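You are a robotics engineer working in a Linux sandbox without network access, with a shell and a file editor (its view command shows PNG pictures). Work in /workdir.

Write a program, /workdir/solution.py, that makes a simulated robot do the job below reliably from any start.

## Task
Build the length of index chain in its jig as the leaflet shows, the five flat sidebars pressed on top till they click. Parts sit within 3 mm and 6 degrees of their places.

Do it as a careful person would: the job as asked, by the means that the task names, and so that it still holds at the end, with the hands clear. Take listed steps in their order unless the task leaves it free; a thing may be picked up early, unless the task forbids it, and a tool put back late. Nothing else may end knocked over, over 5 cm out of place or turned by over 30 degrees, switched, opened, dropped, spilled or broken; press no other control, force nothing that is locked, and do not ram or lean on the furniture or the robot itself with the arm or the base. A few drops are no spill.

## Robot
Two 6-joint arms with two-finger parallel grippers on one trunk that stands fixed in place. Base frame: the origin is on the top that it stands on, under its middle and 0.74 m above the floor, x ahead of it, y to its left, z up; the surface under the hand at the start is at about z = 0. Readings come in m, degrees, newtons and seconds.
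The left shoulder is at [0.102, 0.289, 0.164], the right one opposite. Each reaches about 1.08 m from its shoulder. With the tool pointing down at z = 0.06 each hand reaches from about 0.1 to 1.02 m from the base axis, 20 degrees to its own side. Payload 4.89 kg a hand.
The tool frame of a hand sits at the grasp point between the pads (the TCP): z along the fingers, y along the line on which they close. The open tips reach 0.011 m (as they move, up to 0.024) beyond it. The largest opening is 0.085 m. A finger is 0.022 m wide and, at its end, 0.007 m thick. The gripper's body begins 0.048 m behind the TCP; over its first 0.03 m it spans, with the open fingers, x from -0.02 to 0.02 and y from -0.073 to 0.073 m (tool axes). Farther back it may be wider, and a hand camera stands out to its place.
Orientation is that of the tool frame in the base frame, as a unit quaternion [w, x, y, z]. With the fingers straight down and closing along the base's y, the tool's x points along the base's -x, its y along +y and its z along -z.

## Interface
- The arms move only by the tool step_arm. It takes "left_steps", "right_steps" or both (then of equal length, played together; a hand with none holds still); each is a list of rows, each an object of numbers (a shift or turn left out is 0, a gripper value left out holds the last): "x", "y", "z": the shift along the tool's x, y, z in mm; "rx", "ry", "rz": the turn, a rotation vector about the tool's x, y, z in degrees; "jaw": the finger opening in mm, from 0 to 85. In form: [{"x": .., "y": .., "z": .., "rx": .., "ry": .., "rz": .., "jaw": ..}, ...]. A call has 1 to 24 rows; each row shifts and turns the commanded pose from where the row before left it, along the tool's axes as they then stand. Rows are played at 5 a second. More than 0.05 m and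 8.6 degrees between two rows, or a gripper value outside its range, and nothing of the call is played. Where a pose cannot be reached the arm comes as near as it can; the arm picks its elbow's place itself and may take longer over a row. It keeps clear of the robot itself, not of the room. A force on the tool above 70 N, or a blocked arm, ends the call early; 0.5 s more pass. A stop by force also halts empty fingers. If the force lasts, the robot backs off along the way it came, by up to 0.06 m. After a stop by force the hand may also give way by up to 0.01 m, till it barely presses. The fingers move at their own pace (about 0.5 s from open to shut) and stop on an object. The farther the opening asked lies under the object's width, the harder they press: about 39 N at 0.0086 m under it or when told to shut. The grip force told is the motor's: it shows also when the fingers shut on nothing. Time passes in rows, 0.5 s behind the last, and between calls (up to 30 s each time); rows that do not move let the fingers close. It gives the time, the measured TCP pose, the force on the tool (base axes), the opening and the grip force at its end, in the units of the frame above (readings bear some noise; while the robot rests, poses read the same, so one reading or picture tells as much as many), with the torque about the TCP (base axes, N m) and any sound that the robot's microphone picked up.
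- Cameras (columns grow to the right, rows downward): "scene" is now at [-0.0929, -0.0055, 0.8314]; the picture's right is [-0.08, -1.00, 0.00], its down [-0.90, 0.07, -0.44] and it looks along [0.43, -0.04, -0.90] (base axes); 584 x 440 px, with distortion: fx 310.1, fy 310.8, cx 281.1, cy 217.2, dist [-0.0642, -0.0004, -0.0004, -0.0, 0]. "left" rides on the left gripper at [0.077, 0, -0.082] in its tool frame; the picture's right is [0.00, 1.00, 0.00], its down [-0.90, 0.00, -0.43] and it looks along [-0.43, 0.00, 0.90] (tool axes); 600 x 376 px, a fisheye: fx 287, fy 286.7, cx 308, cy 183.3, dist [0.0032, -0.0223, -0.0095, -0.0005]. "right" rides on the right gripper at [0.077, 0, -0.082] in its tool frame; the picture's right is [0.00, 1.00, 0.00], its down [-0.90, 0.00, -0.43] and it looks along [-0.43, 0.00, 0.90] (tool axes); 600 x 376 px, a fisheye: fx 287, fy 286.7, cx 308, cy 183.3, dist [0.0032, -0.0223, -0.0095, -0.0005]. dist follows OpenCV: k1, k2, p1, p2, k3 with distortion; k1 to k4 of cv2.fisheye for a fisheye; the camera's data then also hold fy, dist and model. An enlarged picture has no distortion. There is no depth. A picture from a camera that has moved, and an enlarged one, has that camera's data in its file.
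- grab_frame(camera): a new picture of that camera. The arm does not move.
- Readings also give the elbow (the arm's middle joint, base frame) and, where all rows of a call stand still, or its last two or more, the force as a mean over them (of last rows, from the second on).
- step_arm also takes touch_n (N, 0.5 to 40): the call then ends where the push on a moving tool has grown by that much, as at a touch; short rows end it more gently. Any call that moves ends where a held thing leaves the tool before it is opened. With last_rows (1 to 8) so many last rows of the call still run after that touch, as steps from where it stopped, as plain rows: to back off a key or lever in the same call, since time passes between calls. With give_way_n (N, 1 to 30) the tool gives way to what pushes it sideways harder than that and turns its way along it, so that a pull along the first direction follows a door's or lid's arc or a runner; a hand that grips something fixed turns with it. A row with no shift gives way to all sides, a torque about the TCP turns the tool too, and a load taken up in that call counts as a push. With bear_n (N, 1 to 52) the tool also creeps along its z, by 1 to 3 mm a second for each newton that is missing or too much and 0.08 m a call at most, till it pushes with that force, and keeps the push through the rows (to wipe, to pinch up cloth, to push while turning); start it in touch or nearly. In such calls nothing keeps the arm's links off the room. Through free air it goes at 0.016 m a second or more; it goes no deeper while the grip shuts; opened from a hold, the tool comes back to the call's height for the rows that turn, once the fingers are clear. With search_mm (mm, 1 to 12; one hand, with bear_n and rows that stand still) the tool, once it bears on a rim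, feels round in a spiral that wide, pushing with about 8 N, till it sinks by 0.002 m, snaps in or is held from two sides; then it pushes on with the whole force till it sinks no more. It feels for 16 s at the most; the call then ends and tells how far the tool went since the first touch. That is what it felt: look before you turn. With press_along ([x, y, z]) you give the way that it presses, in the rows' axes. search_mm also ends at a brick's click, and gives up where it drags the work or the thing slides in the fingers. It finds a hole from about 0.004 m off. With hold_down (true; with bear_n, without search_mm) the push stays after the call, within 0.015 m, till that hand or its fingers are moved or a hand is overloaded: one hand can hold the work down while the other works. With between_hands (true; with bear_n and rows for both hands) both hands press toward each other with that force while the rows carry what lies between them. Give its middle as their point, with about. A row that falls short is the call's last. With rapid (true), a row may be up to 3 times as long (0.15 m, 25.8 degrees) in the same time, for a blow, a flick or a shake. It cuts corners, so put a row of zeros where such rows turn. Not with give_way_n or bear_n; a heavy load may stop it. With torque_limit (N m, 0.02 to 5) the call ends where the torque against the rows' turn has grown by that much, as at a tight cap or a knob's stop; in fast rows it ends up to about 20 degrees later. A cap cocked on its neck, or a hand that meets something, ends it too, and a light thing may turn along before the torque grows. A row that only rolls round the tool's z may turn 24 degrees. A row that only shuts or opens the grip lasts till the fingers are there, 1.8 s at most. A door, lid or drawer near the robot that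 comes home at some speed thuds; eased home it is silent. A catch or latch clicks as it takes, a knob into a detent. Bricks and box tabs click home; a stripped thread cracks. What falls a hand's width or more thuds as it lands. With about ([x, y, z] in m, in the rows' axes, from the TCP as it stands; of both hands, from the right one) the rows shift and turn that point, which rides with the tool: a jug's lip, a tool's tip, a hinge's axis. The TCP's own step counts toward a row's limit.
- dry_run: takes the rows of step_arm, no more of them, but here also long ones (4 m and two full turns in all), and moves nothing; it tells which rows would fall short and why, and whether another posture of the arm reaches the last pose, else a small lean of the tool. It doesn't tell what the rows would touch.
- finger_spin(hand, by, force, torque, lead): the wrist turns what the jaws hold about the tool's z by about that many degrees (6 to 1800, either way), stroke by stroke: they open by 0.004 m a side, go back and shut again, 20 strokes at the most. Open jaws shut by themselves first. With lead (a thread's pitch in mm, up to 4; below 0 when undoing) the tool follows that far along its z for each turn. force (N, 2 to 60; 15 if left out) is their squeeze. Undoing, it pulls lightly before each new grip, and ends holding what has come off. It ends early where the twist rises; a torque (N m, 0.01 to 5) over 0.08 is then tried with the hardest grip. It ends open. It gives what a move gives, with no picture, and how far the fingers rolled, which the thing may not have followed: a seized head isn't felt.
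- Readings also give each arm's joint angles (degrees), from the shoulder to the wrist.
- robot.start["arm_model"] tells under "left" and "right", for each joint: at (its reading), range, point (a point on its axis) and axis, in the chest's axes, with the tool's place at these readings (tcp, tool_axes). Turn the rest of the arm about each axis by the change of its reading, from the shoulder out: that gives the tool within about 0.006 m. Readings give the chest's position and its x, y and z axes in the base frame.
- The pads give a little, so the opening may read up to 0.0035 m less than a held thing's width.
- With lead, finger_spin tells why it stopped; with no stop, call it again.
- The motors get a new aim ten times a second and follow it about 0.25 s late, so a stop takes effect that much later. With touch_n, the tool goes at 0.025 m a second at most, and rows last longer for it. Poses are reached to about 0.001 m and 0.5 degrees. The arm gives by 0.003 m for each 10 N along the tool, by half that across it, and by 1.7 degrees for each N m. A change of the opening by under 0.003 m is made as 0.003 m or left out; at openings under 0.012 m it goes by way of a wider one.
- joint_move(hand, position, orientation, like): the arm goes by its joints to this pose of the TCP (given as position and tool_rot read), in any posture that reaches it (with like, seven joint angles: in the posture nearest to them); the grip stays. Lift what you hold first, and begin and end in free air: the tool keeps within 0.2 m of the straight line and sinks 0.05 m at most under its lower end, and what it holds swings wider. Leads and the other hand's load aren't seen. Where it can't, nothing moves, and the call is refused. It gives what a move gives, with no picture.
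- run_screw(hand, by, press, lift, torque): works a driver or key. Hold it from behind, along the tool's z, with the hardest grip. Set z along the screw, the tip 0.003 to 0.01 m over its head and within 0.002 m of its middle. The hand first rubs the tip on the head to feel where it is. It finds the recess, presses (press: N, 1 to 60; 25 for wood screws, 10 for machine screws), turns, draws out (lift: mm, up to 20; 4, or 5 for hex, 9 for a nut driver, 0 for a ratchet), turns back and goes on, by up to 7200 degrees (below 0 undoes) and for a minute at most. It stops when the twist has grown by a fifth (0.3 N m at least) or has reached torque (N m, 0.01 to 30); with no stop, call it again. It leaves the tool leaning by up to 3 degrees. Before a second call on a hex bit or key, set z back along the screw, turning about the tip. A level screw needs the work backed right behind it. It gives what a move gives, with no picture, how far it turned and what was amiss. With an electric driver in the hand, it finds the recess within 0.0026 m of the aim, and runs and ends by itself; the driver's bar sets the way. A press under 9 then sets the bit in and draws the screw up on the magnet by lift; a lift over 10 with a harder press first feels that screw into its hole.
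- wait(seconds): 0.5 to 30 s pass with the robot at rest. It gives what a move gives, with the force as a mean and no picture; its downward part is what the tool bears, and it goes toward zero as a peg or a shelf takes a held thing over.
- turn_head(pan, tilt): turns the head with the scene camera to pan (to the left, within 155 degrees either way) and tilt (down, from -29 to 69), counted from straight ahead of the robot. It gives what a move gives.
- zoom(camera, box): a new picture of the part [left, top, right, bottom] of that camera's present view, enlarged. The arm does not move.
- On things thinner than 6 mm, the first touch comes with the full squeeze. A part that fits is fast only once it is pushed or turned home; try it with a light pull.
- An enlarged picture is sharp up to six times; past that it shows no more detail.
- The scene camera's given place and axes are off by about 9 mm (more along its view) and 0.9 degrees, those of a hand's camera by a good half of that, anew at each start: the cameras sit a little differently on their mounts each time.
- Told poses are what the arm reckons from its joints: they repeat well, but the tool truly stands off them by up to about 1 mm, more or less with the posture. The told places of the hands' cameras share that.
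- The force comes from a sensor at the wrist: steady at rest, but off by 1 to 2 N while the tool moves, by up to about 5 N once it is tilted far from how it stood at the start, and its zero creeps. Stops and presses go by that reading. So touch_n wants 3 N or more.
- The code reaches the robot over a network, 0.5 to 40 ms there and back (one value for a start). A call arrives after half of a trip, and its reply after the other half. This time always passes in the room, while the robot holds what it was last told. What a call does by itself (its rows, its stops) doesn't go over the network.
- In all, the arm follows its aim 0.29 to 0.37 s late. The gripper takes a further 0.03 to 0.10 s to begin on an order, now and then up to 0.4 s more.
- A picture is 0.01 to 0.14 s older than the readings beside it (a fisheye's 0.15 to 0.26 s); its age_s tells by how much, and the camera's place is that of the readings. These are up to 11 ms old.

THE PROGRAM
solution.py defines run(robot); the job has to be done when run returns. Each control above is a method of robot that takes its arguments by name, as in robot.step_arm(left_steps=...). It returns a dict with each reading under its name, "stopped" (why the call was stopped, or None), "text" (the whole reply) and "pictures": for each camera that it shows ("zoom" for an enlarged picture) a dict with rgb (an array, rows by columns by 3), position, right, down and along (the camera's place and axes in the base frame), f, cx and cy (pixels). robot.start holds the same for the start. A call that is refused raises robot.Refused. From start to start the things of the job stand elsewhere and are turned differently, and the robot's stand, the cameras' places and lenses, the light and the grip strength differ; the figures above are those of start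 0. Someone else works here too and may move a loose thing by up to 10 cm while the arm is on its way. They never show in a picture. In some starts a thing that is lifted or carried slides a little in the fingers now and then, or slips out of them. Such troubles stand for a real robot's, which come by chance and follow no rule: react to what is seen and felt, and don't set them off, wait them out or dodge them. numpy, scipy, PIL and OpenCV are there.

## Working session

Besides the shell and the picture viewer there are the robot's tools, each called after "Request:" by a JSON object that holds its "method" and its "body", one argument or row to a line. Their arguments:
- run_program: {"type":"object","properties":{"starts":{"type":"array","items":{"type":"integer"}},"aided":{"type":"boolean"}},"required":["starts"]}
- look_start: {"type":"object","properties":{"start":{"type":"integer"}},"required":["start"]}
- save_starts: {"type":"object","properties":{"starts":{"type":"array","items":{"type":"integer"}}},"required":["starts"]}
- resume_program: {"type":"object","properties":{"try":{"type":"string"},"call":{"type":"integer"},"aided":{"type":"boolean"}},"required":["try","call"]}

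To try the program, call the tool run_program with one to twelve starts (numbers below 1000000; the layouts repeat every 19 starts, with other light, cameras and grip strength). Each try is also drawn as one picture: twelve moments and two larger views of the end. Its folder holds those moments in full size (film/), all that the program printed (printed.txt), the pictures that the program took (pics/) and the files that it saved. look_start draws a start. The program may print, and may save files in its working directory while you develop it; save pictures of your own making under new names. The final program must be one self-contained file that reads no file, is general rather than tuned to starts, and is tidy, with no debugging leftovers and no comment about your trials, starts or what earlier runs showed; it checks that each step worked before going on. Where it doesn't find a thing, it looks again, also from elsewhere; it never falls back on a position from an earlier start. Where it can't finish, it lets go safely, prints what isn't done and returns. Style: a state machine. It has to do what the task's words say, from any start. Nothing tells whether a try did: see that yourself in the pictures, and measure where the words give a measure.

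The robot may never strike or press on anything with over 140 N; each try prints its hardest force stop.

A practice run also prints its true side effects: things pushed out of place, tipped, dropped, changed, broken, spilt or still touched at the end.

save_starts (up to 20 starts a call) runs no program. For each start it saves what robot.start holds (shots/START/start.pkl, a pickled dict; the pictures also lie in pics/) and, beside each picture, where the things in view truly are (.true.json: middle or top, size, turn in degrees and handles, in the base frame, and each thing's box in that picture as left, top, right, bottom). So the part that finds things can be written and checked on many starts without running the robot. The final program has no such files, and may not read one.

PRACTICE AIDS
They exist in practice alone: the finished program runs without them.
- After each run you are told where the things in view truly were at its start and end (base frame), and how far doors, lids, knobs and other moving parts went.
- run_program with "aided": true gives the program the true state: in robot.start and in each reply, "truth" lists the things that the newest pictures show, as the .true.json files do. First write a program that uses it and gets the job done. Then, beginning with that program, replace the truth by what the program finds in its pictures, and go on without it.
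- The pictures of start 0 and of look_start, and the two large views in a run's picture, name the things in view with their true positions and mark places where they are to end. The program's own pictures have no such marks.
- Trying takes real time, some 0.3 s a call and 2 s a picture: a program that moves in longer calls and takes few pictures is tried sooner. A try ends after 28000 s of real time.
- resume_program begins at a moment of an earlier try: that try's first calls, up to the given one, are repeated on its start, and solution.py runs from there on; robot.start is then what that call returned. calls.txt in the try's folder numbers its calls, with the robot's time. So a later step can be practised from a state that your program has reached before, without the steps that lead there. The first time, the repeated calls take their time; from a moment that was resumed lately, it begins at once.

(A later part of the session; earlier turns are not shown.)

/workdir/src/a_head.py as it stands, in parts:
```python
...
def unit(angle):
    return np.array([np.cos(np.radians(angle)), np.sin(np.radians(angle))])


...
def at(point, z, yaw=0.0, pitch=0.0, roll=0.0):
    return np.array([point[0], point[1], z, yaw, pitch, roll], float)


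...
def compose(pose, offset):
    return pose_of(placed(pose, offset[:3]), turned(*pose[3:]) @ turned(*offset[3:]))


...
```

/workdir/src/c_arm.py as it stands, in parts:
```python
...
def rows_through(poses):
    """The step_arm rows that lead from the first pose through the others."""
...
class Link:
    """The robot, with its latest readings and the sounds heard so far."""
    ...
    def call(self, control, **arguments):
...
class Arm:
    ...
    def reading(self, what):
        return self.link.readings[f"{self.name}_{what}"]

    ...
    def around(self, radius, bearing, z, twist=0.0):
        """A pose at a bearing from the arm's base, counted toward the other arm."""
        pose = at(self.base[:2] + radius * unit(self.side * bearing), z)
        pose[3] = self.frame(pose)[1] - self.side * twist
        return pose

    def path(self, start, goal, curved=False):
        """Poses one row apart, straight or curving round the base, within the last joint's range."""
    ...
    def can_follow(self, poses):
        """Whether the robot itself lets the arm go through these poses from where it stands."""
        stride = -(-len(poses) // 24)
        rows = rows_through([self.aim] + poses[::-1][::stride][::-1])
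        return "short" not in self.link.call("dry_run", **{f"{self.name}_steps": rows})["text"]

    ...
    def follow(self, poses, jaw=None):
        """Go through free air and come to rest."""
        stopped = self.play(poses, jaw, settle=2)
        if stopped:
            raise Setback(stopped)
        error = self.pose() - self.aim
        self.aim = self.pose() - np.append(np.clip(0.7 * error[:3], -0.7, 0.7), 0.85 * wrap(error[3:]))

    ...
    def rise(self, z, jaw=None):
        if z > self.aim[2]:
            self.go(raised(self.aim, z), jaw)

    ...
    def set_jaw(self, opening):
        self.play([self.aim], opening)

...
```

Request:
{"method": "run_program", "body": {
  "starts": [10,11,12,13,14,15,16,17,18],
  "aided": true
}}

```text
start 10: the program ran to its end; ended at 35 s after 73 calls; force stops 0; side effects: none; picture: runs/014_start10/film.png
truly, at the start (base frame, m): pin link middle [0.161, 0.232, 0.022], turned 86.0 degrees; bushed sidebar middle [0.497, 0.009, 0.014], turned -76.0 degrees; chain roller middle [0.353, 0.405, 0.009], turned -16.0 degrees; chain roller middle [0.464, 0.294, 0.009], turned -24.0 degrees; bushed sidebar middle [0.212, 0.086, 0.014], turned -114.0 degrees; chain roller middle [0.343, 0.274, 0.009], turned 170.0 degrees; chain roller middle [0.208, 0.394, 0.009], turned 127.0 degrees; bushed sidebar middle [0.145, -0.063, 0.014], turned 56.0 degrees; chain roller middle [0.469, 0.204, 0.009], turned -157.0 degrees; chain roller middle [0.429, 0.405, 0.009], turned 114.0 degrees; inner sidebar middle [0.229, -0.31, 0.016], turned -107.0 degrees; inner sidebar middle [0.287, -0.328, 0.016], turned -107.0 degrees; inner sidebar middle [0.344, -0.345, 0.016], turned -107.0 degrees; outer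 sidebar middle [0.401, -0.363, 0.016], turned -107.0 degrees; outer sidebar middle [0.459, -0.381, 0.016], turned -107.0 degrees; drive link middle [0.325, 0.044, 0.034], turned -90.0 degrees
truly, at the end (base frame, m): pin link middle [0.161, 0.232, 0.022], turned 86.0 degrees; bushed sidebar middle [0.497, 0.009, 0.014], turned -76.0 degrees; chain roller middle [0.353, 0.405, 0.009], turned -16.0 degrees; chain roller middle [0.464, 0.294, 0.009], turned -24.0 degrees; bushed sidebar middle [0.212, 0.086, 0.014], turned -114.0 degrees; chain roller middle [0.343, 0.274, 0.009], turned 170.0 degrees; chain roller middle [0.208, 0.394, 0.009], turned 127.0 degrees; bushed sidebar middle [0.145, -0.063, 0.014], turned 56.0 degrees; chain roller middle [0.469, 0.204, 0.009], turned -157.0 degrees; chain roller middle [0.429, 0.405, 0.009], turned 114.0 degrees; inner sidebar middle [0.229, -0.31, 0.016], turned -107.0 degrees; inner sidebar middle [0.287, -0.328, 0.016], turned -107.0 degrees; inner sidebar middle [0.344, -0.345, 0.016], turned -107.0 degrees; outer sidebar middle [0.401, -0.363, 0.016], turned -107.0 degrees; outer sidebar middle [0.459, -0.381, 0.016], turned -107.0 degrees
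roller [208. 394. 127.] [827, 150] [('r', 135, (0, 0)), ('r', 180, (0, 0)), ('l', 0, (22, 0))]
bushed sidebar [145. -63.  56.] [367, 491] [('r', 56, (0, 0)), ('l', 56, (0, 0)), ('l', 236, (0, 0))]

start 11: the program ran to its end; ended at 31 s after 66 calls; force stops 0; side effects: none; picture: runs/014_start11/film.png
truly, at the start (base frame, m): pin link middle [0.374, 0.284, 0.022], turned -137.0 degrees; bushed sidebar middle [0.109, -0.077, 0.014], turned -28.0 degrees; chain roller middle [0.374, 0.161, 0.009], turned 12.0 degrees; chain roller middle [0.392, 0.404, 0.009], turned 128.0 degrees; bushed sidebar middle [0.449, -0.032, 0.014], turned 167.0 degrees; chain roller middle [0.152, 0.017, 0.009], turned -25.0 degrees; chain roller middle [0.325, 0.385, 0.009], turned 81.0 degrees; bushed sidebar middle [0.466, -0.311, 0.014], turned -56.0 degrees; chain roller middle [0.473, 0.241, 0.009], turned -155.0 degrees; chain roller middle [0.477, 0.112, 0.009], turned 49.0 degrees; inner sidebar middle [0.226, -0.52, 0.016], turned -72.0 degrees; inner sidebar middle [0.283, -0.501, 0.016], turned -72.0 degrees; inner sidebar middle [0.341, -0.483, 0.016], turned -72.0 degrees; outer sidebar middle [0.398, -0.465, 0.016], turned -72.0 degrees; outer sidebar middle [0.455, -0.447, 0.016], turned -72.0 degrees; sidebar rest middle [0.341, -0.483, 0.007], turned -72.0 degrees
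truly, at the end (base frame, m): pin link middle [0.374, 0.284, 0.022], turned -137.0 degrees; bushed sidebar middle [0.109, -0.077, 0.014], turned -28.0 degrees; chain roller middle [0.374, 0.161, 0.009], turned 12.0 degrees; chain roller middle [0.392, 0.404, 0.009], turned 128.0 degrees; bushed sidebar middle [0.449, -0.032, 0.014], turned 167.0 degrees; chain roller middle [0.152, 0.017, 0.009], turned -25.0 degrees; chain roller middle [0.325, 0.385, 0.009], turned 81.0 degrees; bushed sidebar middle [0.466, -0.311, 0.014], turned -56.0 degrees; chain roller middle [0.473, 0.241, 0.009], turned -155.0 degrees; chain roller middle [0.477, 0.112, 0.009], turned 49.0 degrees; inner sidebar middle [0.226, -0.52, 0.016], turned -72.0 degrees; inner sidebar middle [0.283, -0.501, 0.016], turned -72.0 degrees; inner sidebar middle [0.341, -0.483, 0.016], turned -72.0 degrees; outer sidebar middle [0.398, -0.465, 0.016], turned -72.0 degrees; outer sidebar middle [0.455, -0.447, 0.016], turned -72.0 degrees
bushed sidebar [109. -77. -28.] [346, 499] [('r', -28, (0, 0)), ('r', 152, (0, 0)), ('l', -28, (0, 0)), ('l', 152, (0, 0))]
roller [152.  17. -25.] [446, 413] [('r', 0, (0, 0)), ('r', 45, (0, 0)), ('r', 90, (0, 0)), ('r', 135, (0, 0)), ('r', 180, (0, 0)), ('r', 225, (0, 0)), ('r', 270, (0, 0)), ('r', 315, (0, 0)), ('l', 0, (0, 0)), ('l', 45, (0, 0)), ('l', 90, (0, 0)), ('l', 135, (0, 0)), ('l', 180, (0, 0)), ('l', 225, (0, 0)), ('l', 270, (0, 0)), ('l', 315, (0, 0))]
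inner sidebar [ 226. -520.  -72.] [194, 955] [('r', -72, (22, 0))]
inner sidebar [ 283. -501.  -72.] [237, 948] [('r', -72, (8, 0)), ('l', -72, (-15, 0))]

start 12: the program ran to its end; ended at 34 s after 110 calls; force stops 0; side effects: none; picture: runs/014_start12/film.png
truly, at the start (base frame, m): pin link middle [0.088, 0.058, 0.022], turned 83.0 degrees; bushed sidebar middle [0.466, -0.185, 0.014], turned -139.0 degrees; chain roller middle [0.379, 0.301, 0.009], turned 75.0 degrees; chain roller middle [0.563, 0.19, 0.009], turned 152.0 degrees; bushed sidebar middle [0.42, 0.172, 0.014], turned 10.0 degrees; chain roller middle [0.325, 0.154, 0.009], turned -148.0 degrees; chain roller middle [0.169, 0.37, 0.009], turned -16.0 degrees; bushed sidebar middle [0.135, -0.282, 0.014], turned 5.0 degrees; chain roller middle [0.174, -0.039, 0.009], turned 170.0 degrees; chain roller middle [0.255, 0.311, 0.009], turned 31.0 degrees; inner sidebar middle [0.324, -0.435, 0.016], turned -98.0 degrees; inner sidebar middle [0.384, -0.443, 0.016], turned -98.0 degrees; inner sidebar middle [0.443, -0.452, 0.016], turned -98.0 degrees; outer sidebar middle [0.503, -0.46, 0.016], turned -98.0 degrees; outer sidebar middle [0.562, -0.468, 0.016], turned -98.0 degrees; chain leaflet middle [0.665, -0.14, 0.133], turned -97.0 degrees
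truly, at the end (base frame, m): pin link middle [0.088, 0.058, 0.022], turned 83.0 degrees; bushed sidebar middle [0.466, -0.185, 0.014], turned -139.0 degrees; chain roller middle [0.379, 0.301, 0.009], turned 75.0 degrees; chain roller middle [0.563, 0.19, 0.009], turned 152.0 degrees; bushed sidebar middle [0.42, 0.172, 0.014], turned 10.0 degrees; chain roller middle [0.325, 0.154, 0.009], turned -148.0 degrees; chain roller middle [0.169, 0.37, 0.009], turned -16.0 degrees; bushed sidebar middle [0.135, -0.282, 0.014], turned 5.0 degrees; chain roller middle [0.174, -0.039, 0.009], turned 170.0 degrees; chain roller middle [0.255, 0.311, 0.009], turned 31.0 degrees; inner sidebar middle [0.324, -0.435, 0.016], turned -98.0 degrees; inner sidebar middle [0.384, -0.443, 0.016], turned -98.0 degrees; inner sidebar middle [0.443, -0.452, 0.016], turned -98.0 degrees; outer sidebar middle [0.503, -0.46, 0.016], turned -98.0 degrees; outer sidebar middle [0.562, -0.468, 0.016], turned -98.0 degrees
pin link [88. 58. 83.] [479, 363] [('r', 83, (0, 0)), ('r', 263, (0, 0)), ('l', 83, (0, 0)), ('l', 263, (0, 0))]
roller [169. 370. -16.] [797, 120] [('r', 135, (-8, 0))]
bushed sidebar [ 135. -282.    5.] [157, 706] [('l', 5, (15, 0))]
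roller [174. -39. 170.] [398, 473] [('r', 0, (0, 0)), ('r', 45, (0, 0)), ('r', 90, (0, 0)), ('r', 135, (0, 0)), ('r', 180, (0, 0)), ('r', 270, (0, 0)), ('r', 315, (0, 0)), ('l', 0, (0, 0)), ('l', 45, (0, 0)), ('l', 90, (0, 0)), ('l', 135, (0, 0)), ('l', 180, (0, 0)), ('l', 225, (0, 0)), ('l', 270, (0, 0)), ('l', 315, (0, 0))]
inner sidebar [ 324. -435.  -98.] [265, 895] [('r', -98, (0, 0)), ('r', 82, (0, 0)), ('l', -98, (0, 0)), ('l', 82, (0, 0))]

start 13: the program ran to its end; ended at 30 s after 54 calls; force stops 0; side effects: none; picture: runs/014_start13/film.png
truly, at the start (base frame, m): pin link middle [0.24, 0.319, 0.022], turned -154.0 degrees; bushed sidebar middle [0.394, -0.024, 0.014], turned 17.0 degrees; chain roller middle [0.117, 0.147, 0.009], turned 176.0 degrees; chain roller middle [0.255, 0.161, 0.009], turned -171.0 degrees; bushed sidebar middle [0.118, -0.046, 0.014], turned -147.0 degrees; chain roller middle [0.333, 0.37, 0.009], turned -25.0 degrees; chain roller middle [0.321, 0.122, 0.009], turned -147.0 degrees; bushed sidebar middle [0.396, -0.281, 0.014], turned -138.0 degrees; chain roller middle [0.404, 0.291, 0.009], turned 54.0 degrees; chain roller middle [0.402, 0.131, 0.009], turned -10.0 degrees; inner sidebar middle [0.274, -0.42, 0.016], turned -107.0 degrees; inner sidebar middle [0.332, -0.438, 0.016], turned -107.0 degrees; inner sidebar middle [0.389, -0.455, 0.016], turned -107.0 degrees; outer sidebar middle [0.446, -0.473, 0.016], turned -107.0 degrees; outer sidebar middle [0.504, -0.491, 0.016], turned -107.0 degrees; chain leaflet middle [0.593, -0.079, 0.133], turned -88.0 degrees
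truly, at the end (base frame, m): pin link middle [0.24, 0.319, 0.022], turned -154.0 degrees; bushed sidebar middle [0.394, -0.024, 0.014], turned 17.0 degrees; chain roller middle [0.117, 0.147, 0.009], turned 176.0 degrees; chain roller middle [0.255, 0.161, 0.009], turned -171.0 degrees; bushed sidebar middle [0.118, -0.046, 0.014], turned -147.0 degrees; chain roller middle [0.333, 0.37, 0.009], turned -25.0 degrees; chain roller middle [0.321, 0.122, 0.009], turned -147.0 degrees; bushed sidebar middle [0.396, -0.281, 0.014], turned -138.0 degrees; chain roller middle [0.404, 0.291, 0.009], turned 54.0 degrees; chain roller middle [0.402, 0.131, 0.009], turned -10.0 degrees; inner sidebar middle [0.274, -0.42, 0.016], turned -107.0 degrees; inner sidebar middle [0.332, -0.438, 0.016], turned -107.0 degrees; inner sidebar middle [0.389, -0.455, 0.016], turned -107.0 degrees; outer sidebar middle [0.446, -0.473, 0.016], turned -107.0 degrees; outer sidebar middle [0.504, -0.491, 0.016], turned -107.0 degrees
roller [117. 147. 176.] [570, 279] [('r', 0, (0, 0)), ('r', 45, (0, 0)), ('r', 90, (0, 0)), ('r', 135, (0, 0)), ('r', 180, (0, 0)), ('r', 225, (0, 0)), ('r', 270, (0, 0)), ('r', 315, (0, 0)), ('l', 0, (0, 0)), ('l', 45, (0, 0)), ('l', 90, (0, 0)), ('l', 180, (0, 0)), ('l', 225, (0, 0)), ('l', 270, (0, 0)), ('l', 315, (0, 0))]
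bushed sidebar [ 118.  -46. -147.] [378, 470] [('r', -147, (0, 0)), ('r', 33, (0, 0)), ('l', -147, (0, 0)), ('l', 33, (0, 0))]
inner sidebar [ 332. -438. -107.] [273, 900] [('r', -107, (0, 0)), ('r', 73, (0, 0)), ('l', -107, (0, 0)), ('l', 73, (0, 0))]

start 14: the program ran to its end; ended at 32 s after 56 calls; force stops 0; side effects: none; picture: runs/014_start14/film.png
truly, at the start (base frame, m): pin link middle [0.324, 0.286, 0.022], turned 40.0 degrees; bushed sidebar middle [0.404, 0.184, 0.014], turned -162.0 degrees; chain roller middle [0.55, 0.327, 0.009], turned -48.0 degrees; chain roller middle [0.135, 0.173, 0.009], turned -133.0 degrees; bushed sidebar middle [0.449, 0.002, 0.014], turned -159.0 degrees; chain roller middle [0.415, 0.276, 0.009], turned 64.0 degrees; chain roller middle [0.18, 0.064, 0.009], turned -3.0 degrees; bushed sidebar middle [0.458, -0.138, 0.014], turned 177.0 degrees; chain roller middle [0.229, -0.132, 0.009], turned -145.0 degrees; chain roller middle [0.195, 0.25, 0.009], turned 176.0 degrees; inner sidebar middle [0.176, -0.299, 0.016], turned -104.0 degrees; inner sidebar middle [0.234, -0.314, 0.016], turned -104.0 degrees; inner sidebar middle [0.292, -0.329, 0.016], turned -104.0 degrees; outer sidebar middle [0.351, -0.343, 0.016], turned -104.0 degrees; outer sidebar middle [0.409, -0.358, 0.016], turned -104.0 degrees; chain leaflet middle [0.654, -0.041, 0.133], turned -96.0 degrees
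truly, at the end (base frame, m): pin link middle [0.324, 0.286, 0.022], turned 40.0 degrees; bushed sidebar middle [0.404, 0.184, 0.014], turned -162.0 degrees; chain roller middle [0.55, 0.327, 0.009], turned -48.0 degrees; chain roller middle [0.135, 0.173, 0.009], turned -133.0 degrees; bushed sidebar middle [0.449, 0.002, 0.014], turned -159.0 degrees; chain roller middle [0.415, 0.276, 0.009], turned 64.0 degrees; chain roller middle [0.18, 0.064, 0.009], turned -3.0 degrees; bushed sidebar middle [0.458, -0.138, 0.014], turned 177.0 degrees; chain roller middle [0.229, -0.132, 0.009], turned -145.0 degrees; chain roller middle [0.195, 0.25, 0.009], turned 176.0 degrees; inner sidebar middle [0.176, -0.299, 0.016], turned -104.0 degrees; inner sidebar middle [0.234, -0.314, 0.016], turned -104.0 degrees; inner sidebar middle [0.292, -0.329, 0.016], turned -104.0 degrees; outer sidebar middle [0.351, -0.343, 0.016], turned -104.0 degrees; outer sidebar middle [0.409, -0.358, 0.016], turned -104.0 degrees
roller [180.  64.  -3.] [499, 376] [('r', 0, (0, 0)), ('r', 45, (0, 0)), ('r', 90, (0, 0)), ('r', 135, (0, 0)), ('r', 180, (0, 0)), ('r', 225, (0, 0)), ('r', 270, (0, 0)), ('r', 315, (0, 0)), ('l', 0, (0, 0)), ('l', 45, (0, 0)), ('l', 90, (0, 0)), ('l', 180, (0, 0)), ('l', 225, (0, 0)), ('l', 270, (0, 0)), ('l', 315, (0, 0))]
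inner sidebar [ 176. -299. -104.] [168, 728] [('r', 76, (22, 0)), ('l', -104, (0, 0)), ('l', 76, (0, 0))]

start 15: the program ran to its end; ended at 34 s after 160 calls; force stops 0; side effects: none; picture: runs/014_start15/film.png
truly, at the start (base frame, m): pin link middle [0.317, 0.215, 0.022], turned 91.0 degrees; bushed sidebar middle [0.463, -0.279, 0.014], turned 110.0 degrees; chain roller middle [0.269, 0.034, 0.009], turned 36.0 degrees; chain roller middle [0.2, 0.363, 0.009], turned -177.0 degrees; bushed sidebar middle [0.439, -0.146, 0.014], turned 56.0 degrees; chain roller middle [0.431, 0.276, 0.009], turned 86.0 degrees; chain roller middle [0.172, 0.068, 0.009], turned 140.0 degrees; bushed sidebar middle [0.434, 0.001, 0.014], turned -88.0 degrees; chain roller middle [0.158, 0.25, 0.009], turned -148.0 degrees; chain roller middle [0.483, 0.086, 0.009], turned 4.0 degrees; inner sidebar middle [0.225, -0.42, 0.016], turned -83.0 degrees; inner sidebar middle [0.285, -0.413, 0.016], turned -83.0 degrees; inner sidebar middle [0.344, -0.406, 0.016], turned -83.0 degrees; outer sidebar middle [0.404, -0.399, 0.016], turned -83.0 degrees; outer sidebar middle [0.464, -0.393, 0.016], turned -83.0 degrees; chain leaflet middle [0.671, -0.08, 0.133], turned -74.0 degrees
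truly, at the end (base frame, m): pin link middle [0.317, 0.215, 0.022], turned 91.0 degrees; bushed sidebar middle [0.463, -0.279, 0.014], turned 110.0 degrees; chain roller middle [0.269, 0.034, 0.009], turned 36.0 degrees; chain roller middle [0.2, 0.363, 0.009], turned -177.0 degrees; bushed sidebar middle [0.439, -0.146, 0.014], turned 56.0 degrees; chain roller middle [0.431, 0.276, 0.009], turned 86.0 degrees; chain roller middle [0.172, 0.068, 0.009], turned 140.0 degrees; bushed sidebar middle [0.434, 0.001, 0.014], turned -88.0 degrees; chain roller middle [0.158, 0.25, 0.009], turned -148.0 degrees; chain roller middle [0.483, 0.086, 0.009], turned 4.0 degrees; inner sidebar middle [0.225, -0.42, 0.016], turned -83.0 degrees; inner sidebar middle [0.285, -0.413, 0.016], turned -83.0 degrees; inner sidebar middle [0.344, -0.406, 0.016], turned -83.0 degrees; outer sidebar middle [0.404, -0.399, 0.016], turned -83.0 degrees; outer sidebar middle [0.464, -0.393, 0.016], turned -83.0 degrees
roller [ 200.  363. -177.] [795, 151] [('r', 135, (0, 0)), ('r', 180, (0, 0)), ('l', 315, (22, 0))]
roller [172.  68. 140.] [501, 369] [('r', 0, (0, 0)), ('r', 45, (0, 0)), ('r', 90, (0, 0)), ('r', 135, (0, 0)), ('r', 180, (0, 0)), ('r', 225, (0, 0)), ('r', 270, (0, 0)), ('r', 315, (0, 0)), ('l', 0, (0, 0)), ('l', 45, (0, 0)), ('l', 90, (0, 0)), ('l', 180, (0, 0)), ('l', 225, (0, 0)), ('l', 270, (0, 0)), ('l', 315, (0, 0))]
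roller [ 158.  250. -148.] [677, 196] [('r', 0, (0, 0)), ('r', 45, (0, 0)), ('r', 90, (0, 0)), ('r', 135, (0, 0)), ('r', 180, (0, 0)), ('r', 225, (0, 0)), ('r', 270, (0, 0)), ('r', 315, (0, 0)), ('l', 270, (15, 0)), ('l', 315, (15, 0))]
inner sidebar [ 225. -420.  -83.] [165, 856] [('r', 97, (0, 15)), ('l', 97, (0, 5))]

start 16: the program ran to its end; ended at 34 s after 125 calls; force stops 0; side effects: none; picture: runs/014_start16/film.png
truly, at the start (base frame, m): pin link middle [0.147, -0.047, 0.022], turned 6.0 degrees; bushed sidebar middle [0.465, 0.277, 0.014], turned -151.0 degrees; chain roller middle [0.088, 0.072, 0.009], turned -149.0 degrees; chain roller middle [0.38, -0.034, 0.009], turned 143.0 degrees; bushed sidebar middle [0.4, -0.226, 0.014], turned 113.0 degrees; chain roller middle [0.159, 0.305, 0.009], turned -104.0 degrees; chain roller middle [0.453, 0.027, 0.009], turned 156.0 degrees; bushed sidebar middle [0.086, -0.165, 0.014], turned 77.0 degrees; chain roller middle [0.402, 0.13, 0.009], turned -120.0 degrees; chain roller middle [0.46, -0.082, 0.009], turned -52.0 degrees; inner sidebar middle [0.224, -0.437, 0.016], turned -83.0 degrees; inner sidebar middle [0.283, -0.43, 0.016], turned -83.0 degrees; inner sidebar middle [0.343, -0.422, 0.016], turned -83.0 degrees; outer sidebar middle [0.402, -0.415, 0.016], turned -83.0 degrees; outer sidebar middle [0.462, -0.407, 0.016], turned -83.0 degrees; chain leaflet middle [0.634, -0.178, 0.133], turned -91.0 degrees
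truly, at the end (base frame, m): pin link middle [0.147, -0.047, 0.022], turned 6.0 degrees; bushed sidebar middle [0.465, 0.277, 0.014], turned -151.0 degrees; chain roller middle [0.088, 0.072, 0.009], turned -149.0 degrees; chain roller middle [0.38, -0.034, 0.009], turned 143.0 degrees; bushed sidebar middle [0.4, -0.226, 0.014], turned 113.0 degrees; chain roller middle [0.159, 0.305, 0.009], turned -104.0 degrees; chain roller middle [0.453, 0.027, 0.009], turned 156.0 degrees; bushed sidebar middle [0.086, -0.165, 0.014], turned 77.0 degrees; chain roller middle [0.402, 0.13, 0.009], turned -120.0 degrees; chain roller middle [0.46, -0.082, 0.009], turned -52.0 degrees; inner sidebar middle [0.224, -0.437, 0.016], turned -83.0 degrees; inner sidebar middle [0.283, -0.43, 0.016], turned -83.0 degrees; inner sidebar middle [0.343, -0.422, 0.016], turned -83.0 degrees; outer sidebar middle [0.402, -0.415, 0.016], turned -83.0 degrees; outer sidebar middle [0.462, -0.407, 0.016], turned -83.0 degrees
pin link [147. -47.   6.] [383, 475] [('r', 6, (0, 0)), ('r', 186, (0, 0)), ('l', 6, (0, 0)), ('l', 186, (0, 0))]
roller [  88.   72. -149.] [493, 349] [('r', 0, (0, 0)), ('r', 45, (0, 0)), ('r', 90, (0, 0)), ('r', 135, (0, 0)), ('r', 180, (0, 0)), ('r', 225, (0, 0)), ('r', 270, (0, 0)), ('r', 315, (0, 0)), ('l', 0, (0, 0)), ('l', 45, (0, 0)), ('l', 90, (0, 0)), ('l', 135, (0, 0)), ('l', 180, (0, 0)), ('l', 225, (0, 0)), ('l', 270, (0, 0)), ('l', 315, (0, 0))]
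roller [ 159.  305. -104.] [732, 152] [('r', 0, (0, 0)), ('r', 90, (0, 0)), ('r', 135, (0, 0)), ('r', 180, (0, 0)), ('r', 270, (0, 0)), ('l', 315, (22, 0))]
bushed sidebar [  86. -165.   77.] [256, 586] [('r', 77, (0, 0)), ('r', 257, (0, 0)), ('l', 77, (0, 0)), ('l', 257, (0, 0))]
inner sidebar [ 224. -437.  -83.] [165, 873] [('r', 97, (0, 15)), ('l', 97, (0, 5))]

start 17: the program ran to its end; ended at 33 s after 98 calls; force stops 0; side effects: none; picture: runs/014_start17/film.png
truly, at the start (base frame, m): pin link middle [0.496, 0.316, 0.022], turned -133.0 degrees; bushed sidebar middle [0.417, 0.11, 0.014], turned 157.0 degrees; chain roller middle [0.092, 0.142, 0.009], turned -156.0 degrees; chain roller middle [0.267, 0.519, 0.009], turned 17.0 degrees; bushed sidebar middle [0.378, 0.255, 0.014], turned -101.0 degrees; chain roller middle [0.306, 0.44, 0.009], turned 83.0 degrees; chain roller middle [0.178, 0.156, 0.009], turned 97.0 degrees; bushed sidebar middle [0.112, -0.18, 0.014], turned -173.0 degrees; chain roller middle [0.455, 0.431, 0.009], turned -134.0 degrees; chain roller middle [0.286, 0.302, 0.009], turned 122.0 degrees; inner sidebar middle [0.257, -0.265, 0.016], turned -108.0 degrees; inner sidebar middle [0.314, -0.284, 0.016], turned -108.0 degrees; inner sidebar middle [0.371, -0.302, 0.016], turned -108.0 degrees; outer sidebar middle [0.428, -0.321, 0.016], turned -108.0 degrees; outer sidebar middle [0.485, -0.34, 0.016], turned -108.0 degrees; chain leaflet middle [0.621, 0.023, 0.133], turned -100.0 degrees
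truly, at the end (base frame, m): pin link middle [0.496, 0.316, 0.022], turned -133.0 degrees; bushed sidebar middle [0.417, 0.11, 0.014], turned 157.0 degrees; chain roller middle [0.092, 0.142, 0.009], turned -156.0 degrees; chain roller middle [0.267, 0.519, 0.009], turned 17.0 degrees; bushed sidebar middle [0.378, 0.255, 0.014], turned -101.0 degrees; chain roller middle [0.306, 0.44, 0.009], turned 83.0 degrees; chain roller middle [0.178, 0.156, 0.009], turned 97.0 degrees; bushed sidebar middle [0.112, -0.18, 0.014], turned -173.0 degrees; chain roller middle [0.455, 0.431, 0.009], turned -134.0 degrees; chain roller middle [0.286, 0.302, 0.009], turned 122.0 degrees; inner sidebar middle [0.257, -0.265, 0.016], turned -108.0 degrees; inner sidebar middle [0.314, -0.284, 0.016], turned -108.0 degrees; inner sidebar middle [0.371, -0.302, 0.016], turned -108.0 degrees; outer sidebar middle [0.428, -0.321, 0.016], turned -108.0 degrees; outer sidebar middle [0.485, -0.34, 0.016], turned -108.0 degrees
roller [  92.  142. -156.] [563, 280] [('r', 0, (0, 0)), ('r', 45, (0, 0)), ('r', 90, (0, 0)), ('r', 135, (0, 0)), ('r', 180, (0, 0)), ('r', 225, (0, 0)), ('r', 270, (0, 0)), ('r', 315, (0, 0)), ('l', 0, (0, 0)), ('l', 45, (0, 0)), ('l', 90, (0, 0)), ('l', 180, (0, 0)), ('l', 225, (0, 0)), ('l', 270, (0, 0)), ('l', 315, (0, 0))]
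roller [267. 519.  17.] [962, 230] [('r', 270, (15, 0)), ('l', 0, (8, 0)), ('l', 45, (8, 0)), ('l', 90, (8, 0))]
roller [306. 440.  83.] [895, 247] [('r', 0, (0, 0)), ('r', 45, (0, 0)), ('r', 90, (0, 0)), ('r', 135, (0, 0)), ('r', 180, (0, 0)), ('r', 225, (0, 0)), ('r', 270, (0, 0)), ('r', 315, (0, 0)), ('l', 0, (8, 0)), ('l', 45, (8, 0)), ('l', 90, (8, 0)), ('l', 315, (8, 0))]
bushed sidebar [ 112. -180. -173.] [246, 602] [('r', 7, (8, 0)), ('l', -173, (0, 0)), ('l', 7, (0, 0))]

start 18: the program ran to its end; ended at 38 s after 127 calls; force stops 0; side effects: none; picture: runs/014_start18/film.png
truly, at the start (base frame, m): pin link middle [0.044, 0.63, 0.022], turned -75.0 degrees; bushed sidebar middle [-0.038, 0.306, 0.014], turned -125.0 degrees; chain roller middle [0.056, 0.283, 0.009], turned 52.0 degrees; chain roller middle [0.174, 0.636, 0.009], turned -1.0 degrees; bushed sidebar middle [0.116, -0.023, 0.014], turned 143.0 degrees; chain roller middle [0.14, 0.155, 0.009], turned 176.0 degrees; chain roller middle [0.317, 0.489, 0.009], turned -2.0 degrees; bushed sidebar middle [0.349, -0.052, 0.014], turned -1.0 degrees; chain roller middle [0.352, 0.323, 0.009], turned 91.0 degrees; chain roller middle [0.349, 0.414, 0.009], turned 43.0 degrees; inner sidebar middle [0.08, -0.203, 0.016], turned -78.0 degrees; inner sidebar middle [0.139, -0.191, 0.016], turned -78.0 degrees; inner sidebar middle [0.198, -0.178, 0.016], turned -78.0 degrees; outer sidebar middle [0.256, -0.166, 0.016], turned -78.0 degrees; outer sidebar middle [0.315, -0.153, 0.016], turned -78.0 degrees; chain leaflet middle [0.576, 0.117, 0.133], turned -93.0 degrees
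truly, at the end (base frame, m): pin link middle [0.044, 0.63, 0.022], turned -75.0 degrees; bushed sidebar middle [-0.038, 0.306, 0.014], turned -125.0 degrees; chain roller middle [0.056, 0.283, 0.009], turned 52.0 degrees; chain roller middle [0.174, 0.636, 0.009], turned -1.0 degrees; bushed sidebar middle [0.116, -0.023, 0.014], turned 143.0 degrees; chain roller middle [0.14, 0.155, 0.009], turned 176.0 degrees; chain roller middle [0.317, 0.489, 0.009], turned -2.0 degrees; bushed sidebar middle [0.349, -0.052, 0.014], turned -1.0 degrees; chain roller middle [0.352, 0.323, 0.009], turned 91.0 degrees; chain roller middle [0.349, 0.414, 0.009], turned 43.0 degrees; inner sidebar middle [0.08, -0.203, 0.016], turned -78.0 degrees; inner sidebar middle [0.139, -0.191, 0.016], turned -78.0 degrees; inner sidebar middle [0.198, -0.178, 0.016], turned -78.0 degrees; outer sidebar middle [0.256, -0.166, 0.016], turned -78.0 degrees; outer sidebar middle [0.315, -0.153, 0.016], turned -78.0 degrees
pin link [ 44. 630. -75.] [1050, 211] [('l', 105, (8, 0))]
bushed sidebar [ -38.  306. -125.] [733, 150] [('r', 55, (0, 0))]
roller [ 56. 283.  52.] [703, 137] [('r', 90, (0, 0))]
roller [174. 636.  -1.] [1062, 244] [('l', 0, (8, 0)), ('l', 45, (8, 0)), ('l', 90, (8, 0)), ('l', 135, (8, 0))]
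bushed sidebar [116. -23. 143.] [401, 447] [('r', 143, (0, 0)), ('r', 323, (0, 0)), ('l', 143, (0, 0)), ('l', 323, (0, 0))]
roller [140. 155. 176.] [581, 277] [('r', 0, (0, 0)), ('r', 45, (0, 0)), ('r', 90, (0, 0)), ('r', 135, (0, 0)), ('r', 180, (0, 0)), ('r', 225, (0, 0)), ('r', 270, (0, 0)), ('r', 315, (0, 0)), ('l', 0, (0, 0)), ('l', 45, (0, 0)), ('l', 90, (0, 0)), ('l', 180, (0, 0)), ('l', 225, (0, 0)), ('l', 270, (0, 0)), ('l', 315, (0, 0))]
roller [317. 489.  -2.] [945, 266] [('r', 225, (8, 0)), ('r', 270, (8, 0)), ('l', 0, (0, 0)), ('l', 45, (0, 0)), ('l', 90, (0, 0)), ('l', 135, (0, 0)), ('l', 180, (0, 0)), ('l', 270, (0, 0)), ('l', 315, (0, 0))]
inner sidebar [  80. -203.  -78.] [218, 623] [('r', 102, (8, 0)), ('l', -78, (0, 0))]
```

```bash
cd /workdir; mkdir -p data; for s in $(seq 0 18); do cp runs/01[34]_start$s/data.pkl data/$s.pkl; done; python3 - <<'E'
import pickle,numpy as np,re
for s,xy in((0,(165,-354)),(1,(84,12)),(8,(201,-444)),(11,(226,-520)),(15,(225,-420))):
    d=pickle.load(open(f'data/{s}.pkl','rb'))
    print('---',s,xy)
    for name,part,arm,g,n,txt in d['reach']:
        if np.hypot(*(part[:2]-xy))<3:
            m=re.search(r'\(row (\d+): (?:the arm would meet )?([^;]*); short by ([\d.]+) m and ([\d.]+)',txt)
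            t=re.search(r'turned by (\[.*?\])',txt)
            print(arm[0],g[3:].round().astype(int),(f'{n-int(m[1])} {m[2][:16]} {float(m[3])*1000:.0f}' if m else txt[:40]),t[1] if t else '',end=' | ')
    print()
E
```

```text
--- 0 (165, -354)
r [84  8  0] 2 the robot's body 60  | r [-96  -8   0] 2 the robot's body 60  | r [84 15  0] 2 the robot's body 24  | r [-96 -15   0] 2 the robot's body 23  | r [84 22  0] 1 the robot's body 32  | r [-96 -22   0] 1 the robot's body 32  | r [84  0  5] 3 the robot's body 39  | r [-96   0  -5] 3 the robot's body 39  | r [84  0 10] 2 the robot's body 41  | r [-96   0 -10] 2 the robot's body 41  | r [84  0 15] 2 the robot's body 27  | r [-96   0 -15] 2 the robot's body 27  | l [-96   0   0] 1 the other arm 11  | l [84  0  0] 1 the other arm 11  | l [-96   8   0] 1 the other arm 21  | l [84  8  0] 0 the other arm 62  | l [-96  -8   0] 0 the robot's body 54  | l [84 -8  0] 1 the other arm 21  | l [-96  15   0] 1 the other arm 30  | l [84 15  0] 0 the robot's body 55  | l [-96 -15   0] 0 the robot's body 55  | l [ 84 -15   0] 1 the other arm 30  | l [-96  22   0] 1 the other arm 39  | l [84 22  0] 0 the robot's body 56  | l [-96 -22   0] 0 the robot's body 56  | l [ 84 -22   0] 1 the other arm 39  | l [-96   0   5] 1 the other arm 14  | l [84  0  5] 1 the other arm 9  | l [-96   0  -5] 1 the other arm 10  | l [84  0 -5] 1 the other arm 25  | l [-96   0  10] 1 the other arm 16  | l [84  0 10] 1 the other arm 6  | l [-96   0 -10] 1 the other arm 6  | l [ 84   0 -10] 1 the other arm 36  | l [-96   0  15] 1 the other arm 24  | l [84  0 15] 0 the other arm 65  | l [-96   0 -15] 0 the other arm 62  | l [ 84   0 -15] 2 the other arm 6  | 
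--- 1 (84, 12)
r [79  0  0] 0 the robot's body 73  | r [79  8  0] 0 the robot's body 48  | r [79 -8  0] 0 the robot's body 80  | r [-101   15    0] 1 the robot's body 6  | r [79 15  0] 0 the robot's body 43  | r [ 79 -15   0] 1 the robot's body 6  | r [-101   22    0] 1 the robot's body 6  | r [79 22  0] 0 the robot's body 44  | r [ 79 -22   0] 1 the robot's body 6  | l [-101    0    0] 0 the robot's body 73  | l [79  0  0] 0 the robot's body 73  | l [-101    8    0] 0 the robot's body 78  | l [79  8  0] 0 the robot's body 46  | l [-101   -8    0] 0 the robot's body 46  | l [79 -8  0] 0 the robot's body 78  | l [-101   15    0] 1 the robot's body 6  | l [79 15  0] 0 the robot's body 42  | l [-101  -15    0] 0 the robot's body 42  | l [ 79 -15   0] 1 the robot's body 6  | l [-101   22    0] 1 the robot's body 7  | l [79 22  0] 0 the robot's body 42  | l [-101  -22    0] 0 the robot's body 42  | l [ 79 -22   0] 1 the robot's body 6  | 
--- 8 (201, -444)
r [-94   0   0] 2 the robot's body 50  | r [86  0  0] 2 the robot's body 50  | r [-94   8   0] 3 the robot's body 25  | r [86  8  0] 3 the robot's body 4  | r [-94  -8   0] 3 the robot's body 4  | r [-94  15   0] 3 the robot's body 16  | r [86 15  0] 2 the robot's body 18  | r [-94 -15   0] 2 the robot's body 19  | r [-94  22   0] 3 the robot's body 6  | r [86 22  0] 1 the robot's body 23  | r [-94 -22   0] 1 the robot's body 23  | r [86  0  5] 2 the robot's body 29  | r [-94   0  -5] 2 the robot's body 29  | r [86  0 10] 1 the robot's body 18  | r [-94   0 -10] 1 the robot's body 32  | r [86  0 15] 1 the robot's body 5 [2.0, 30.0, 0.0] | r [-94   0 -15] 1 the robot's body 14 [2.0, 30.0, 0.0] | l [-94   0   0] 1 the other arm 58  | l [86  0  0] 1 the other arm 58  | l [-94   8   0] 2 the other arm 25  | l [86  8  0] 1 the other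 arm 51  | l [-94  -8   0] 1 the other arm 52  | l [86 -8  0] 2 the other arm 23  | l [86 15  0] 1 the other arm 45  | l [-94 -15   0] 1 the other arm 45  | l [86 22  0] 1 the other arm 40  | l [-94 -22   0] 1 the other arm 40  | l [-94   0   5] 1 the other arm 66  | l [86  0  5] 1 the other arm 48  | l [-94   0  -5] 1 the other arm 47  | l [86  0 -5] 1 the other arm 66  | l [-94   0  10] 1 the other arm 72  | l [86  0 10] 1 the other arm 34  | l [-94   0 -10] 1 the other arm 35  | l [ 86   0 -10] 1 the other arm 72  | l [-94   0  15] 2 the other arm 38  | l [86  0 15] 1 the other arm 12  | l [-94   0 -15] 1 the other arm 12  | l [ 86   0 -15] 2 the other arm 39  | 
--- 11 (226, -520)
r [-72   0   0] 1 the robot's body 28 [7.0, 13.0, 0.0] | r [-72   8   0] 1 the robot's body 10 [-5.0, 14.0, 2.0] | r [-72  -8   0] 1 the robot's body 43 [-9.0, 28.0, -4.0] | r [-72  15   0] 0 the robot's body 46 [-4.0, 14.0, 4.0] | r [-72 -15   0] 1 the robot's body 66 [-9.0, 28.0, -8.0] | r [-72  22   0] every row is in reach  | l [-72  -8   0] 1 the robot's body 53 [-27.0, 13.0, -3.0] | l [-72 -15   0] 1 the robot's body 33 [-13.0, 6.0, -3.0] | l [-72 -22   0] 1 the other arm 26 [-4.0, 13.0, -6.0] | 
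--- 15 (225, -420)
r [-83   0   0] 2 the robot's body 29 [-4.0, 30.0, 0.0] | r [97  0  0] 2 the robot's body 29 [-24.0, 18.0, 0.0] | r [-83   8   0] 2 the robot's body 25 [-4.0, 29.0, 4.0] | r [97  8  0] 1 the robot's body 24 [-24.0, 18.0, -3.0] | r [-83  -8   0] 1 the robot's body 37 [-4.0, 29.0, -4.0] | r [97 -8  0] 2 the robot's body 14 [-2.0, 15.0, 2.0] | r [-83  15   0] 2 the robot's body 22 [-3.0, 29.0, 8.0] | r [97 15  0] 1 the robot's body 5 [-24.0, 18.0, -5.0] | r [-83 -15   0] 1 the robot's body 17 [-4.0, 29.0, -8.0] | r [ 97 -15   0] 2 the robot's body 12 [-2.0, 14.0, 4.0] | r [-83  22   0] 1 the robot's body 27 [-3.0, 28.0, 11.0] | r [97 22  0] 1 the robot's body 11 [-23.0, 17.0, -8.0] | r [-83 -22   0] 1 the robot's body 11 [-3.0, 28.0, -11.0] | r [ 97 -22   0] 1 the robot's body 18 [-2.0, 14.0, 6.0] | r [-83   0   5] 2 the robot's body 49 [-4.0, 30.0, 0.0] | r [97  0  5] 1 the robot's body 18 [-2.0, 15.0, 0.0] | r [-83   0  -5] 1 the robot's body 25 [-2.0, 15.0, 0.0] | r [97  0 10] 0 the robot's body 20 [-12.0, 9.0, 2.0] | r [-83   0 -10] 1 the robot's body 6 [-2.0, 15.0, 0.0] | r [97  0 15] every row is in reach  | l [-83   0   0] 0 the robot's body 8 [-12.0, 9.0, 0.0] | l [97  0  0] 0 the robot's body 8 [-12.0, 9.0, 0.0] | l [-83   8   0] 1 the robot's body 14 [-12.0, 9.0, 1.0] | l [97  8  0] 0 the robot's body 9 [-12.0, 9.0, -1.0] | l [-83  -8   0] 0 the robot's body 9 [-2.0, 15.0, -2.0] | l [97 -8  0] 1 the robot's body 14 [-12.0, 9.0, 1.0] | l [-83  15   0] 1 the robot's body 42 [-24.0, 18.0, 5.0] | l [97 15  0] 0 the robot's body 11 [-12.0, 9.0, -3.0] | l [-83 -15   0] 0 the robot's body 11 [-2.0, 14.0, -4.0] | l [ 97 -15   0] 1 the robot's body 42 [-24.0, 18.0, 5.0] | l [97 22  0] 0 the robot's body 12 [-12.0, 8.0, -4.0] | l [-83 -22   0] 0 the robot's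 body 12 [-2.0, 14.0, -6.0] | l [-83   0   5] 0 the robot's body 17 [-2.0, 15.0, 0.0] | l [97  0  5] every row is in reach  | 
```

```bash
cd /workdir; cat > dev/exp4.py <<'E'

import re
def run(robot):
    link=Link(robot); R,L=Arm(link,'right'),Arm(link,'left')
    for a in (R,L): a.rise(335)
    R.follow(R.path(R.aim,R.around(420,0,400),True))
    p=R.path(R.aim,R.around(500,-152,600),True); print(R.can_follow(p)); R.follow(p); print(R.reading('joint angles'),R.reading('elbow'))
    link.call('turn_head',pan=-130,tilt=30); link.call('grab_frame',camera='scene');link.call('turn_head',pan=130,tilt=30); link.call('grab_frame',camera='scene'); link.call('turn_head',pan=0,tilt=66); link.call('grab_frame',camera='scene')
    L.follow(L.path(L.aim,L.around(420,0,335),True)); L.follow(L.path(L.aim,at([330,-150],330,-90),True))
    def test(a,g,jaw=None,back=(70,)):
        h=[compose(g,at([0,0],b)) for b in back]
        p=a.path(a.aim,h[0]); p=p[:-1][::3]+h+[g]
        rows=rows_through([a.aim]+p)
        if jaw: rows[0]['jaw']=jaw
        txt=link.call('dry_run',**{a.name+'_steps':rows})['text']
        m=re.search(r'\(row (\d+): (?:the arm would meet )?([^;]*); short by ([\d.]+) m and ([\d.]+)',txt)
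        return f'{len(p)-int(m[1])}{m[2][4:6]}{float(m[3])*1000:.0f}' if m else 'OK'
    for jaw,real in((42,False),(42,True),(0,True)):
        if real: L.set_jaw(jaw)
        print('jaw',jaw,real)
        for b in(-30,-10,30,60):
            print(' radial closing',b,[(r,test(L,at(R.base[:2]+r*unit(b),35,b+90),jaw)) for r in(120,135,150,165,180)])
        print(' tangential closing',[(r,test(L,at(R.base[:2]+r*unit(0),35,180),jaw)) for r in(100,110,120,135)])
    L.set_jaw(42)
    for xy,yaw in(((165,-354),84),((201,-444),86),((226,-520),108),((84,12),79)):
        for y in(yaw,yaw-180):
          for sh in(0,25):
            print(xy,y,sh,[(p,r,test(L,compose(at(np.array(xy)+sh*unit(yaw),13 if xy[0]>100 else 0,y,p*(1 if y==yaw else -1),r*(1 if y==yaw else -1)),at([0,0],23)))) for p in(0,15,30) for r in(0,5,10)])
E
cat src/a_head.py src/b_view.py src/c_arm.py dev/exp4.py > solution.py
```

```text
(no output)
```

Request:
{"method": "run_program", "body": {
  "starts": [0],
  "aided": true
}}

```text
start 0: the program ran to its end; ended at 41 s after 233 calls; force stops 0; side effects: none; picture: runs/015_start0/film.png
truly, at the start (base frame, m): pin link middle [0.518, 0.361, 0.022], turned 5.0 degrees; bushed sidebar middle [0.332, 0.269, 0.014], turned 116.0 degrees; chain roller middle [0.148, 0.292, 0.009], turned 134.0 degrees; chain roller middle [0.473, 0.433, 0.009], turned -155.0 degrees; bushed sidebar middle [0.466, 0.023, 0.014], turned -10.0 degrees; chain roller middle [0.434, 0.268, 0.009], turned 88.0 degrees; chain roller middle [0.197, 0.061, 0.009], turned 153.0 degrees; bushed sidebar middle [0.158, -0.189, 0.014], turned 83.0 degrees; chain roller middle [0.446, 0.154, 0.009], turned -82.0 degrees; chain roller middle [0.523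, 0.241, 0.009], turned 73.0 degrees; inner sidebar middle [0.165, -0.354, 0.016], turned -96.0 degrees; inner sidebar middle [0.225, -0.36, 0.016], turned -96.0 degrees; inner sidebar middle [0.284, -0.366, 0.016], turned -96.0 degrees; outer sidebar middle [0.344, -0.372, 0.016], turned -96.0 degrees; outer sidebar middle [0.404, -0.378, 0.016], turned -96.0 degrees; chain leaflet middle [0.647, -0.017, 0.133], turned -91.0 degrees
truly, at the end (base frame, m): pin link middle [0.518, 0.361, 0.022], turned 5.0 degrees; bushed sidebar middle [0.332, 0.269, 0.014], turned 116.0 degrees; chain roller middle [0.148, 0.292, 0.009], turned 134.0 degrees; chain roller middle [0.473, 0.433, 0.009], turned -155.0 degrees; bushed sidebar middle [0.466, 0.023, 0.014], turned -10.0 degrees; chain roller middle [0.434, 0.268, 0.009], turned 88.0 degrees; chain roller middle [0.197, 0.061, 0.009], turned 153.0 degrees; bushed sidebar middle [0.158, -0.189, 0.014], turned 83.0 degrees; chain roller middle [0.446, 0.154, 0.009], turned -82.0 degrees; chain roller middle [0.523, 0.241, 0.009], turned 73.0 degrees; inner sidebar middle [0.165, -0.354, 0.016], turned -96.0 degrees; inner sidebar middle [0.225, -0.36, 0.016], turned -96.0 degrees; inner sidebar middle [0.284, -0.366, 0.016], turned -96.0 degrees; outer sidebar middle [0.344, -0.372, 0.016], turned -96.0 degrees; outer sidebar middle [0.404, -0.378, 0.016], turned -96.0 degrees; drive link middle [0.325, 0.043, 0.034], turned -90.0 degrees
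, '0ot53'), (0, 5, '0ro10'), (0, 10, 'OK'), (15, 0, 'OK'), (15, 5, 'OK'), (15, 10, 'OK'), (30, 0, 'OK'), (30, 5, 'OK'), (30, 10, 'OK')]
(165, -354) -96 0 [(0, 0, '1ot5'), (0, 5, '0ro53'), (0, 10, '0ro36'), (15, 0, '0ro36'), (15, 5, '0ro20'), (15, 10, '0ro10'), (30, 0, '0ro12'), (30, 5, 'OK'), (30, 10, 'OK')]
(165, -354) -96 25 [(0, 0, '0ro18'), (0, 5, '0ro12'), (0, 10, 'OK'), (15, 0, 'OK'), (15, 5, 'OK'), (15, 10, 'OK'), (30, 0, 'OK'), (30, 5, 'OK'), (30, 10, 'OK')]
(201, -444) 86 0 [(0, 0, '1ot29'), (0, 5, '1ro4'), (0, 10, '0ro7'), (15, 0, '1ot6'), (15, 5, '0ro16'), (15, 10, '0ro9'), (30, 0, '0ro26'), (30, 5, '0ro17'), (30, 10, '0ro9')]
(201, -444) 86 25 [(0, 0, '1ot16'), (0, 5, '0ro13'), (0, 10, '0ro7'), (15, 0, '0ro17'), (15, 5, '0ro10'), (15, 10, 'OK'), (30, 0, '0ro9'), (30, 5, 'OK'), (30, 10, 'OK')]
(201, -444) -94 0 [(0, 0, '1ot34'), (0, 5, '0ro71'), (0, 10, '0ro7'), (15, 0, '1ot9'), (15, 5, '0ro16'), (15, 10, '0ro9'), (30, 0, '0ro26'), (30, 5, '0ro17'), (30, 10, '0ro9')]
(201, -444) -94 25 [(0, 0, '1ot21'), (0, 5, '0ro13'), (0, 10, '0ro7'), (15, 0, '0ro16'), (15, 5, '0ro10'), (15, 10, 'OK'), (30, 0, '0ro9'), (30, 5, 'OK'), (30, 10, 'OK')]
(226, -520) 108 0 [(0, 0, '2ro40'), (0, 5, '2t 39'), (0, 10, '3t 21'), (15, 0, '1ro12'), (15, 5, '1t 5'), (15, 10, 'OK'), (30, 0, '1ot25'), (30, 5, '1t 5'), (30, 10, 'OK')]
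(226, -520) 108 25 [(0, 0, '2ro19'), (0, 5, '2ro8'), (0, 10, '2t 9'), (15, 0, '1ot24'), (15, 5, '1t 4'), (15, 10, 'OK'), (30, 0, '1ot29'), (30, 5, '1t 8'), (30, 10, 'OK')]
(226, -520) -72 0 [(0, 0, '2ro46'), (0, 5, '2t 30'), (0, 10, '2t 27'), (15, 0, '1ro16'), (15, 5, '0ro48'), (15, 10, 'OK'), (30, 0, '1ot41'), (30, 5, 'OK'), (30, 10, 'OK')]
(226, -520) -72 25 [(0, 0, '2ro24'), (0, 5, '2ro4'), (0, 10, '1t 26'), (15, 0, '1ot32'), (15, 5, '0ro6'), (15, 10, 'OK'), (30, 0, '1ot40'), (30, 5, '1ot13'), (30, 10, 'OK')]
(84, 12) 79 0 [(0, 0, '0ro45'), (0, 5, '0ro32'), (0, 10, 'OK'), (15, 0, '0ro7'), (15, 5, 'OK'), (15, 10, 'OK'), (30, 0, '0ro70'), (30, 5, 'OK'), (30, 10, 'OK')]
(84, 12) 79 25 [(0, 0, '0ro4'), (0, 5, 'OK'), (0, 10, 'OK'), (15, 0, 'OK'), (15, 5, 'OK'), (15, 10, 'OK'), (30, 0, '1ro11'), (30, 5, '0ro69'), (30, 10, 'OK')]
(84, 12) -101 0 [(0, 0, '0ro45'), (0, 5, '0ro34'), (0, 10, 'OK'), (15, 0, '0ro19'), (15, 5, 'OK'), (15, 10, 'OK'), (30, 0, '0ro70'), (30, 5, 'OK'), (30, 10, 'OK')]
(84, 12) -101 25 [(0, 0, '0ro4'), (0, 5, 'OK'), (0, 10, 'OK'), (15, 0, 'OK'), (15, 5, 'OK'), (15, 10, 'OK'), (30, 0, '1ro15'), (30, 5, '0ro69'), (30, 10, 'OK')]
```

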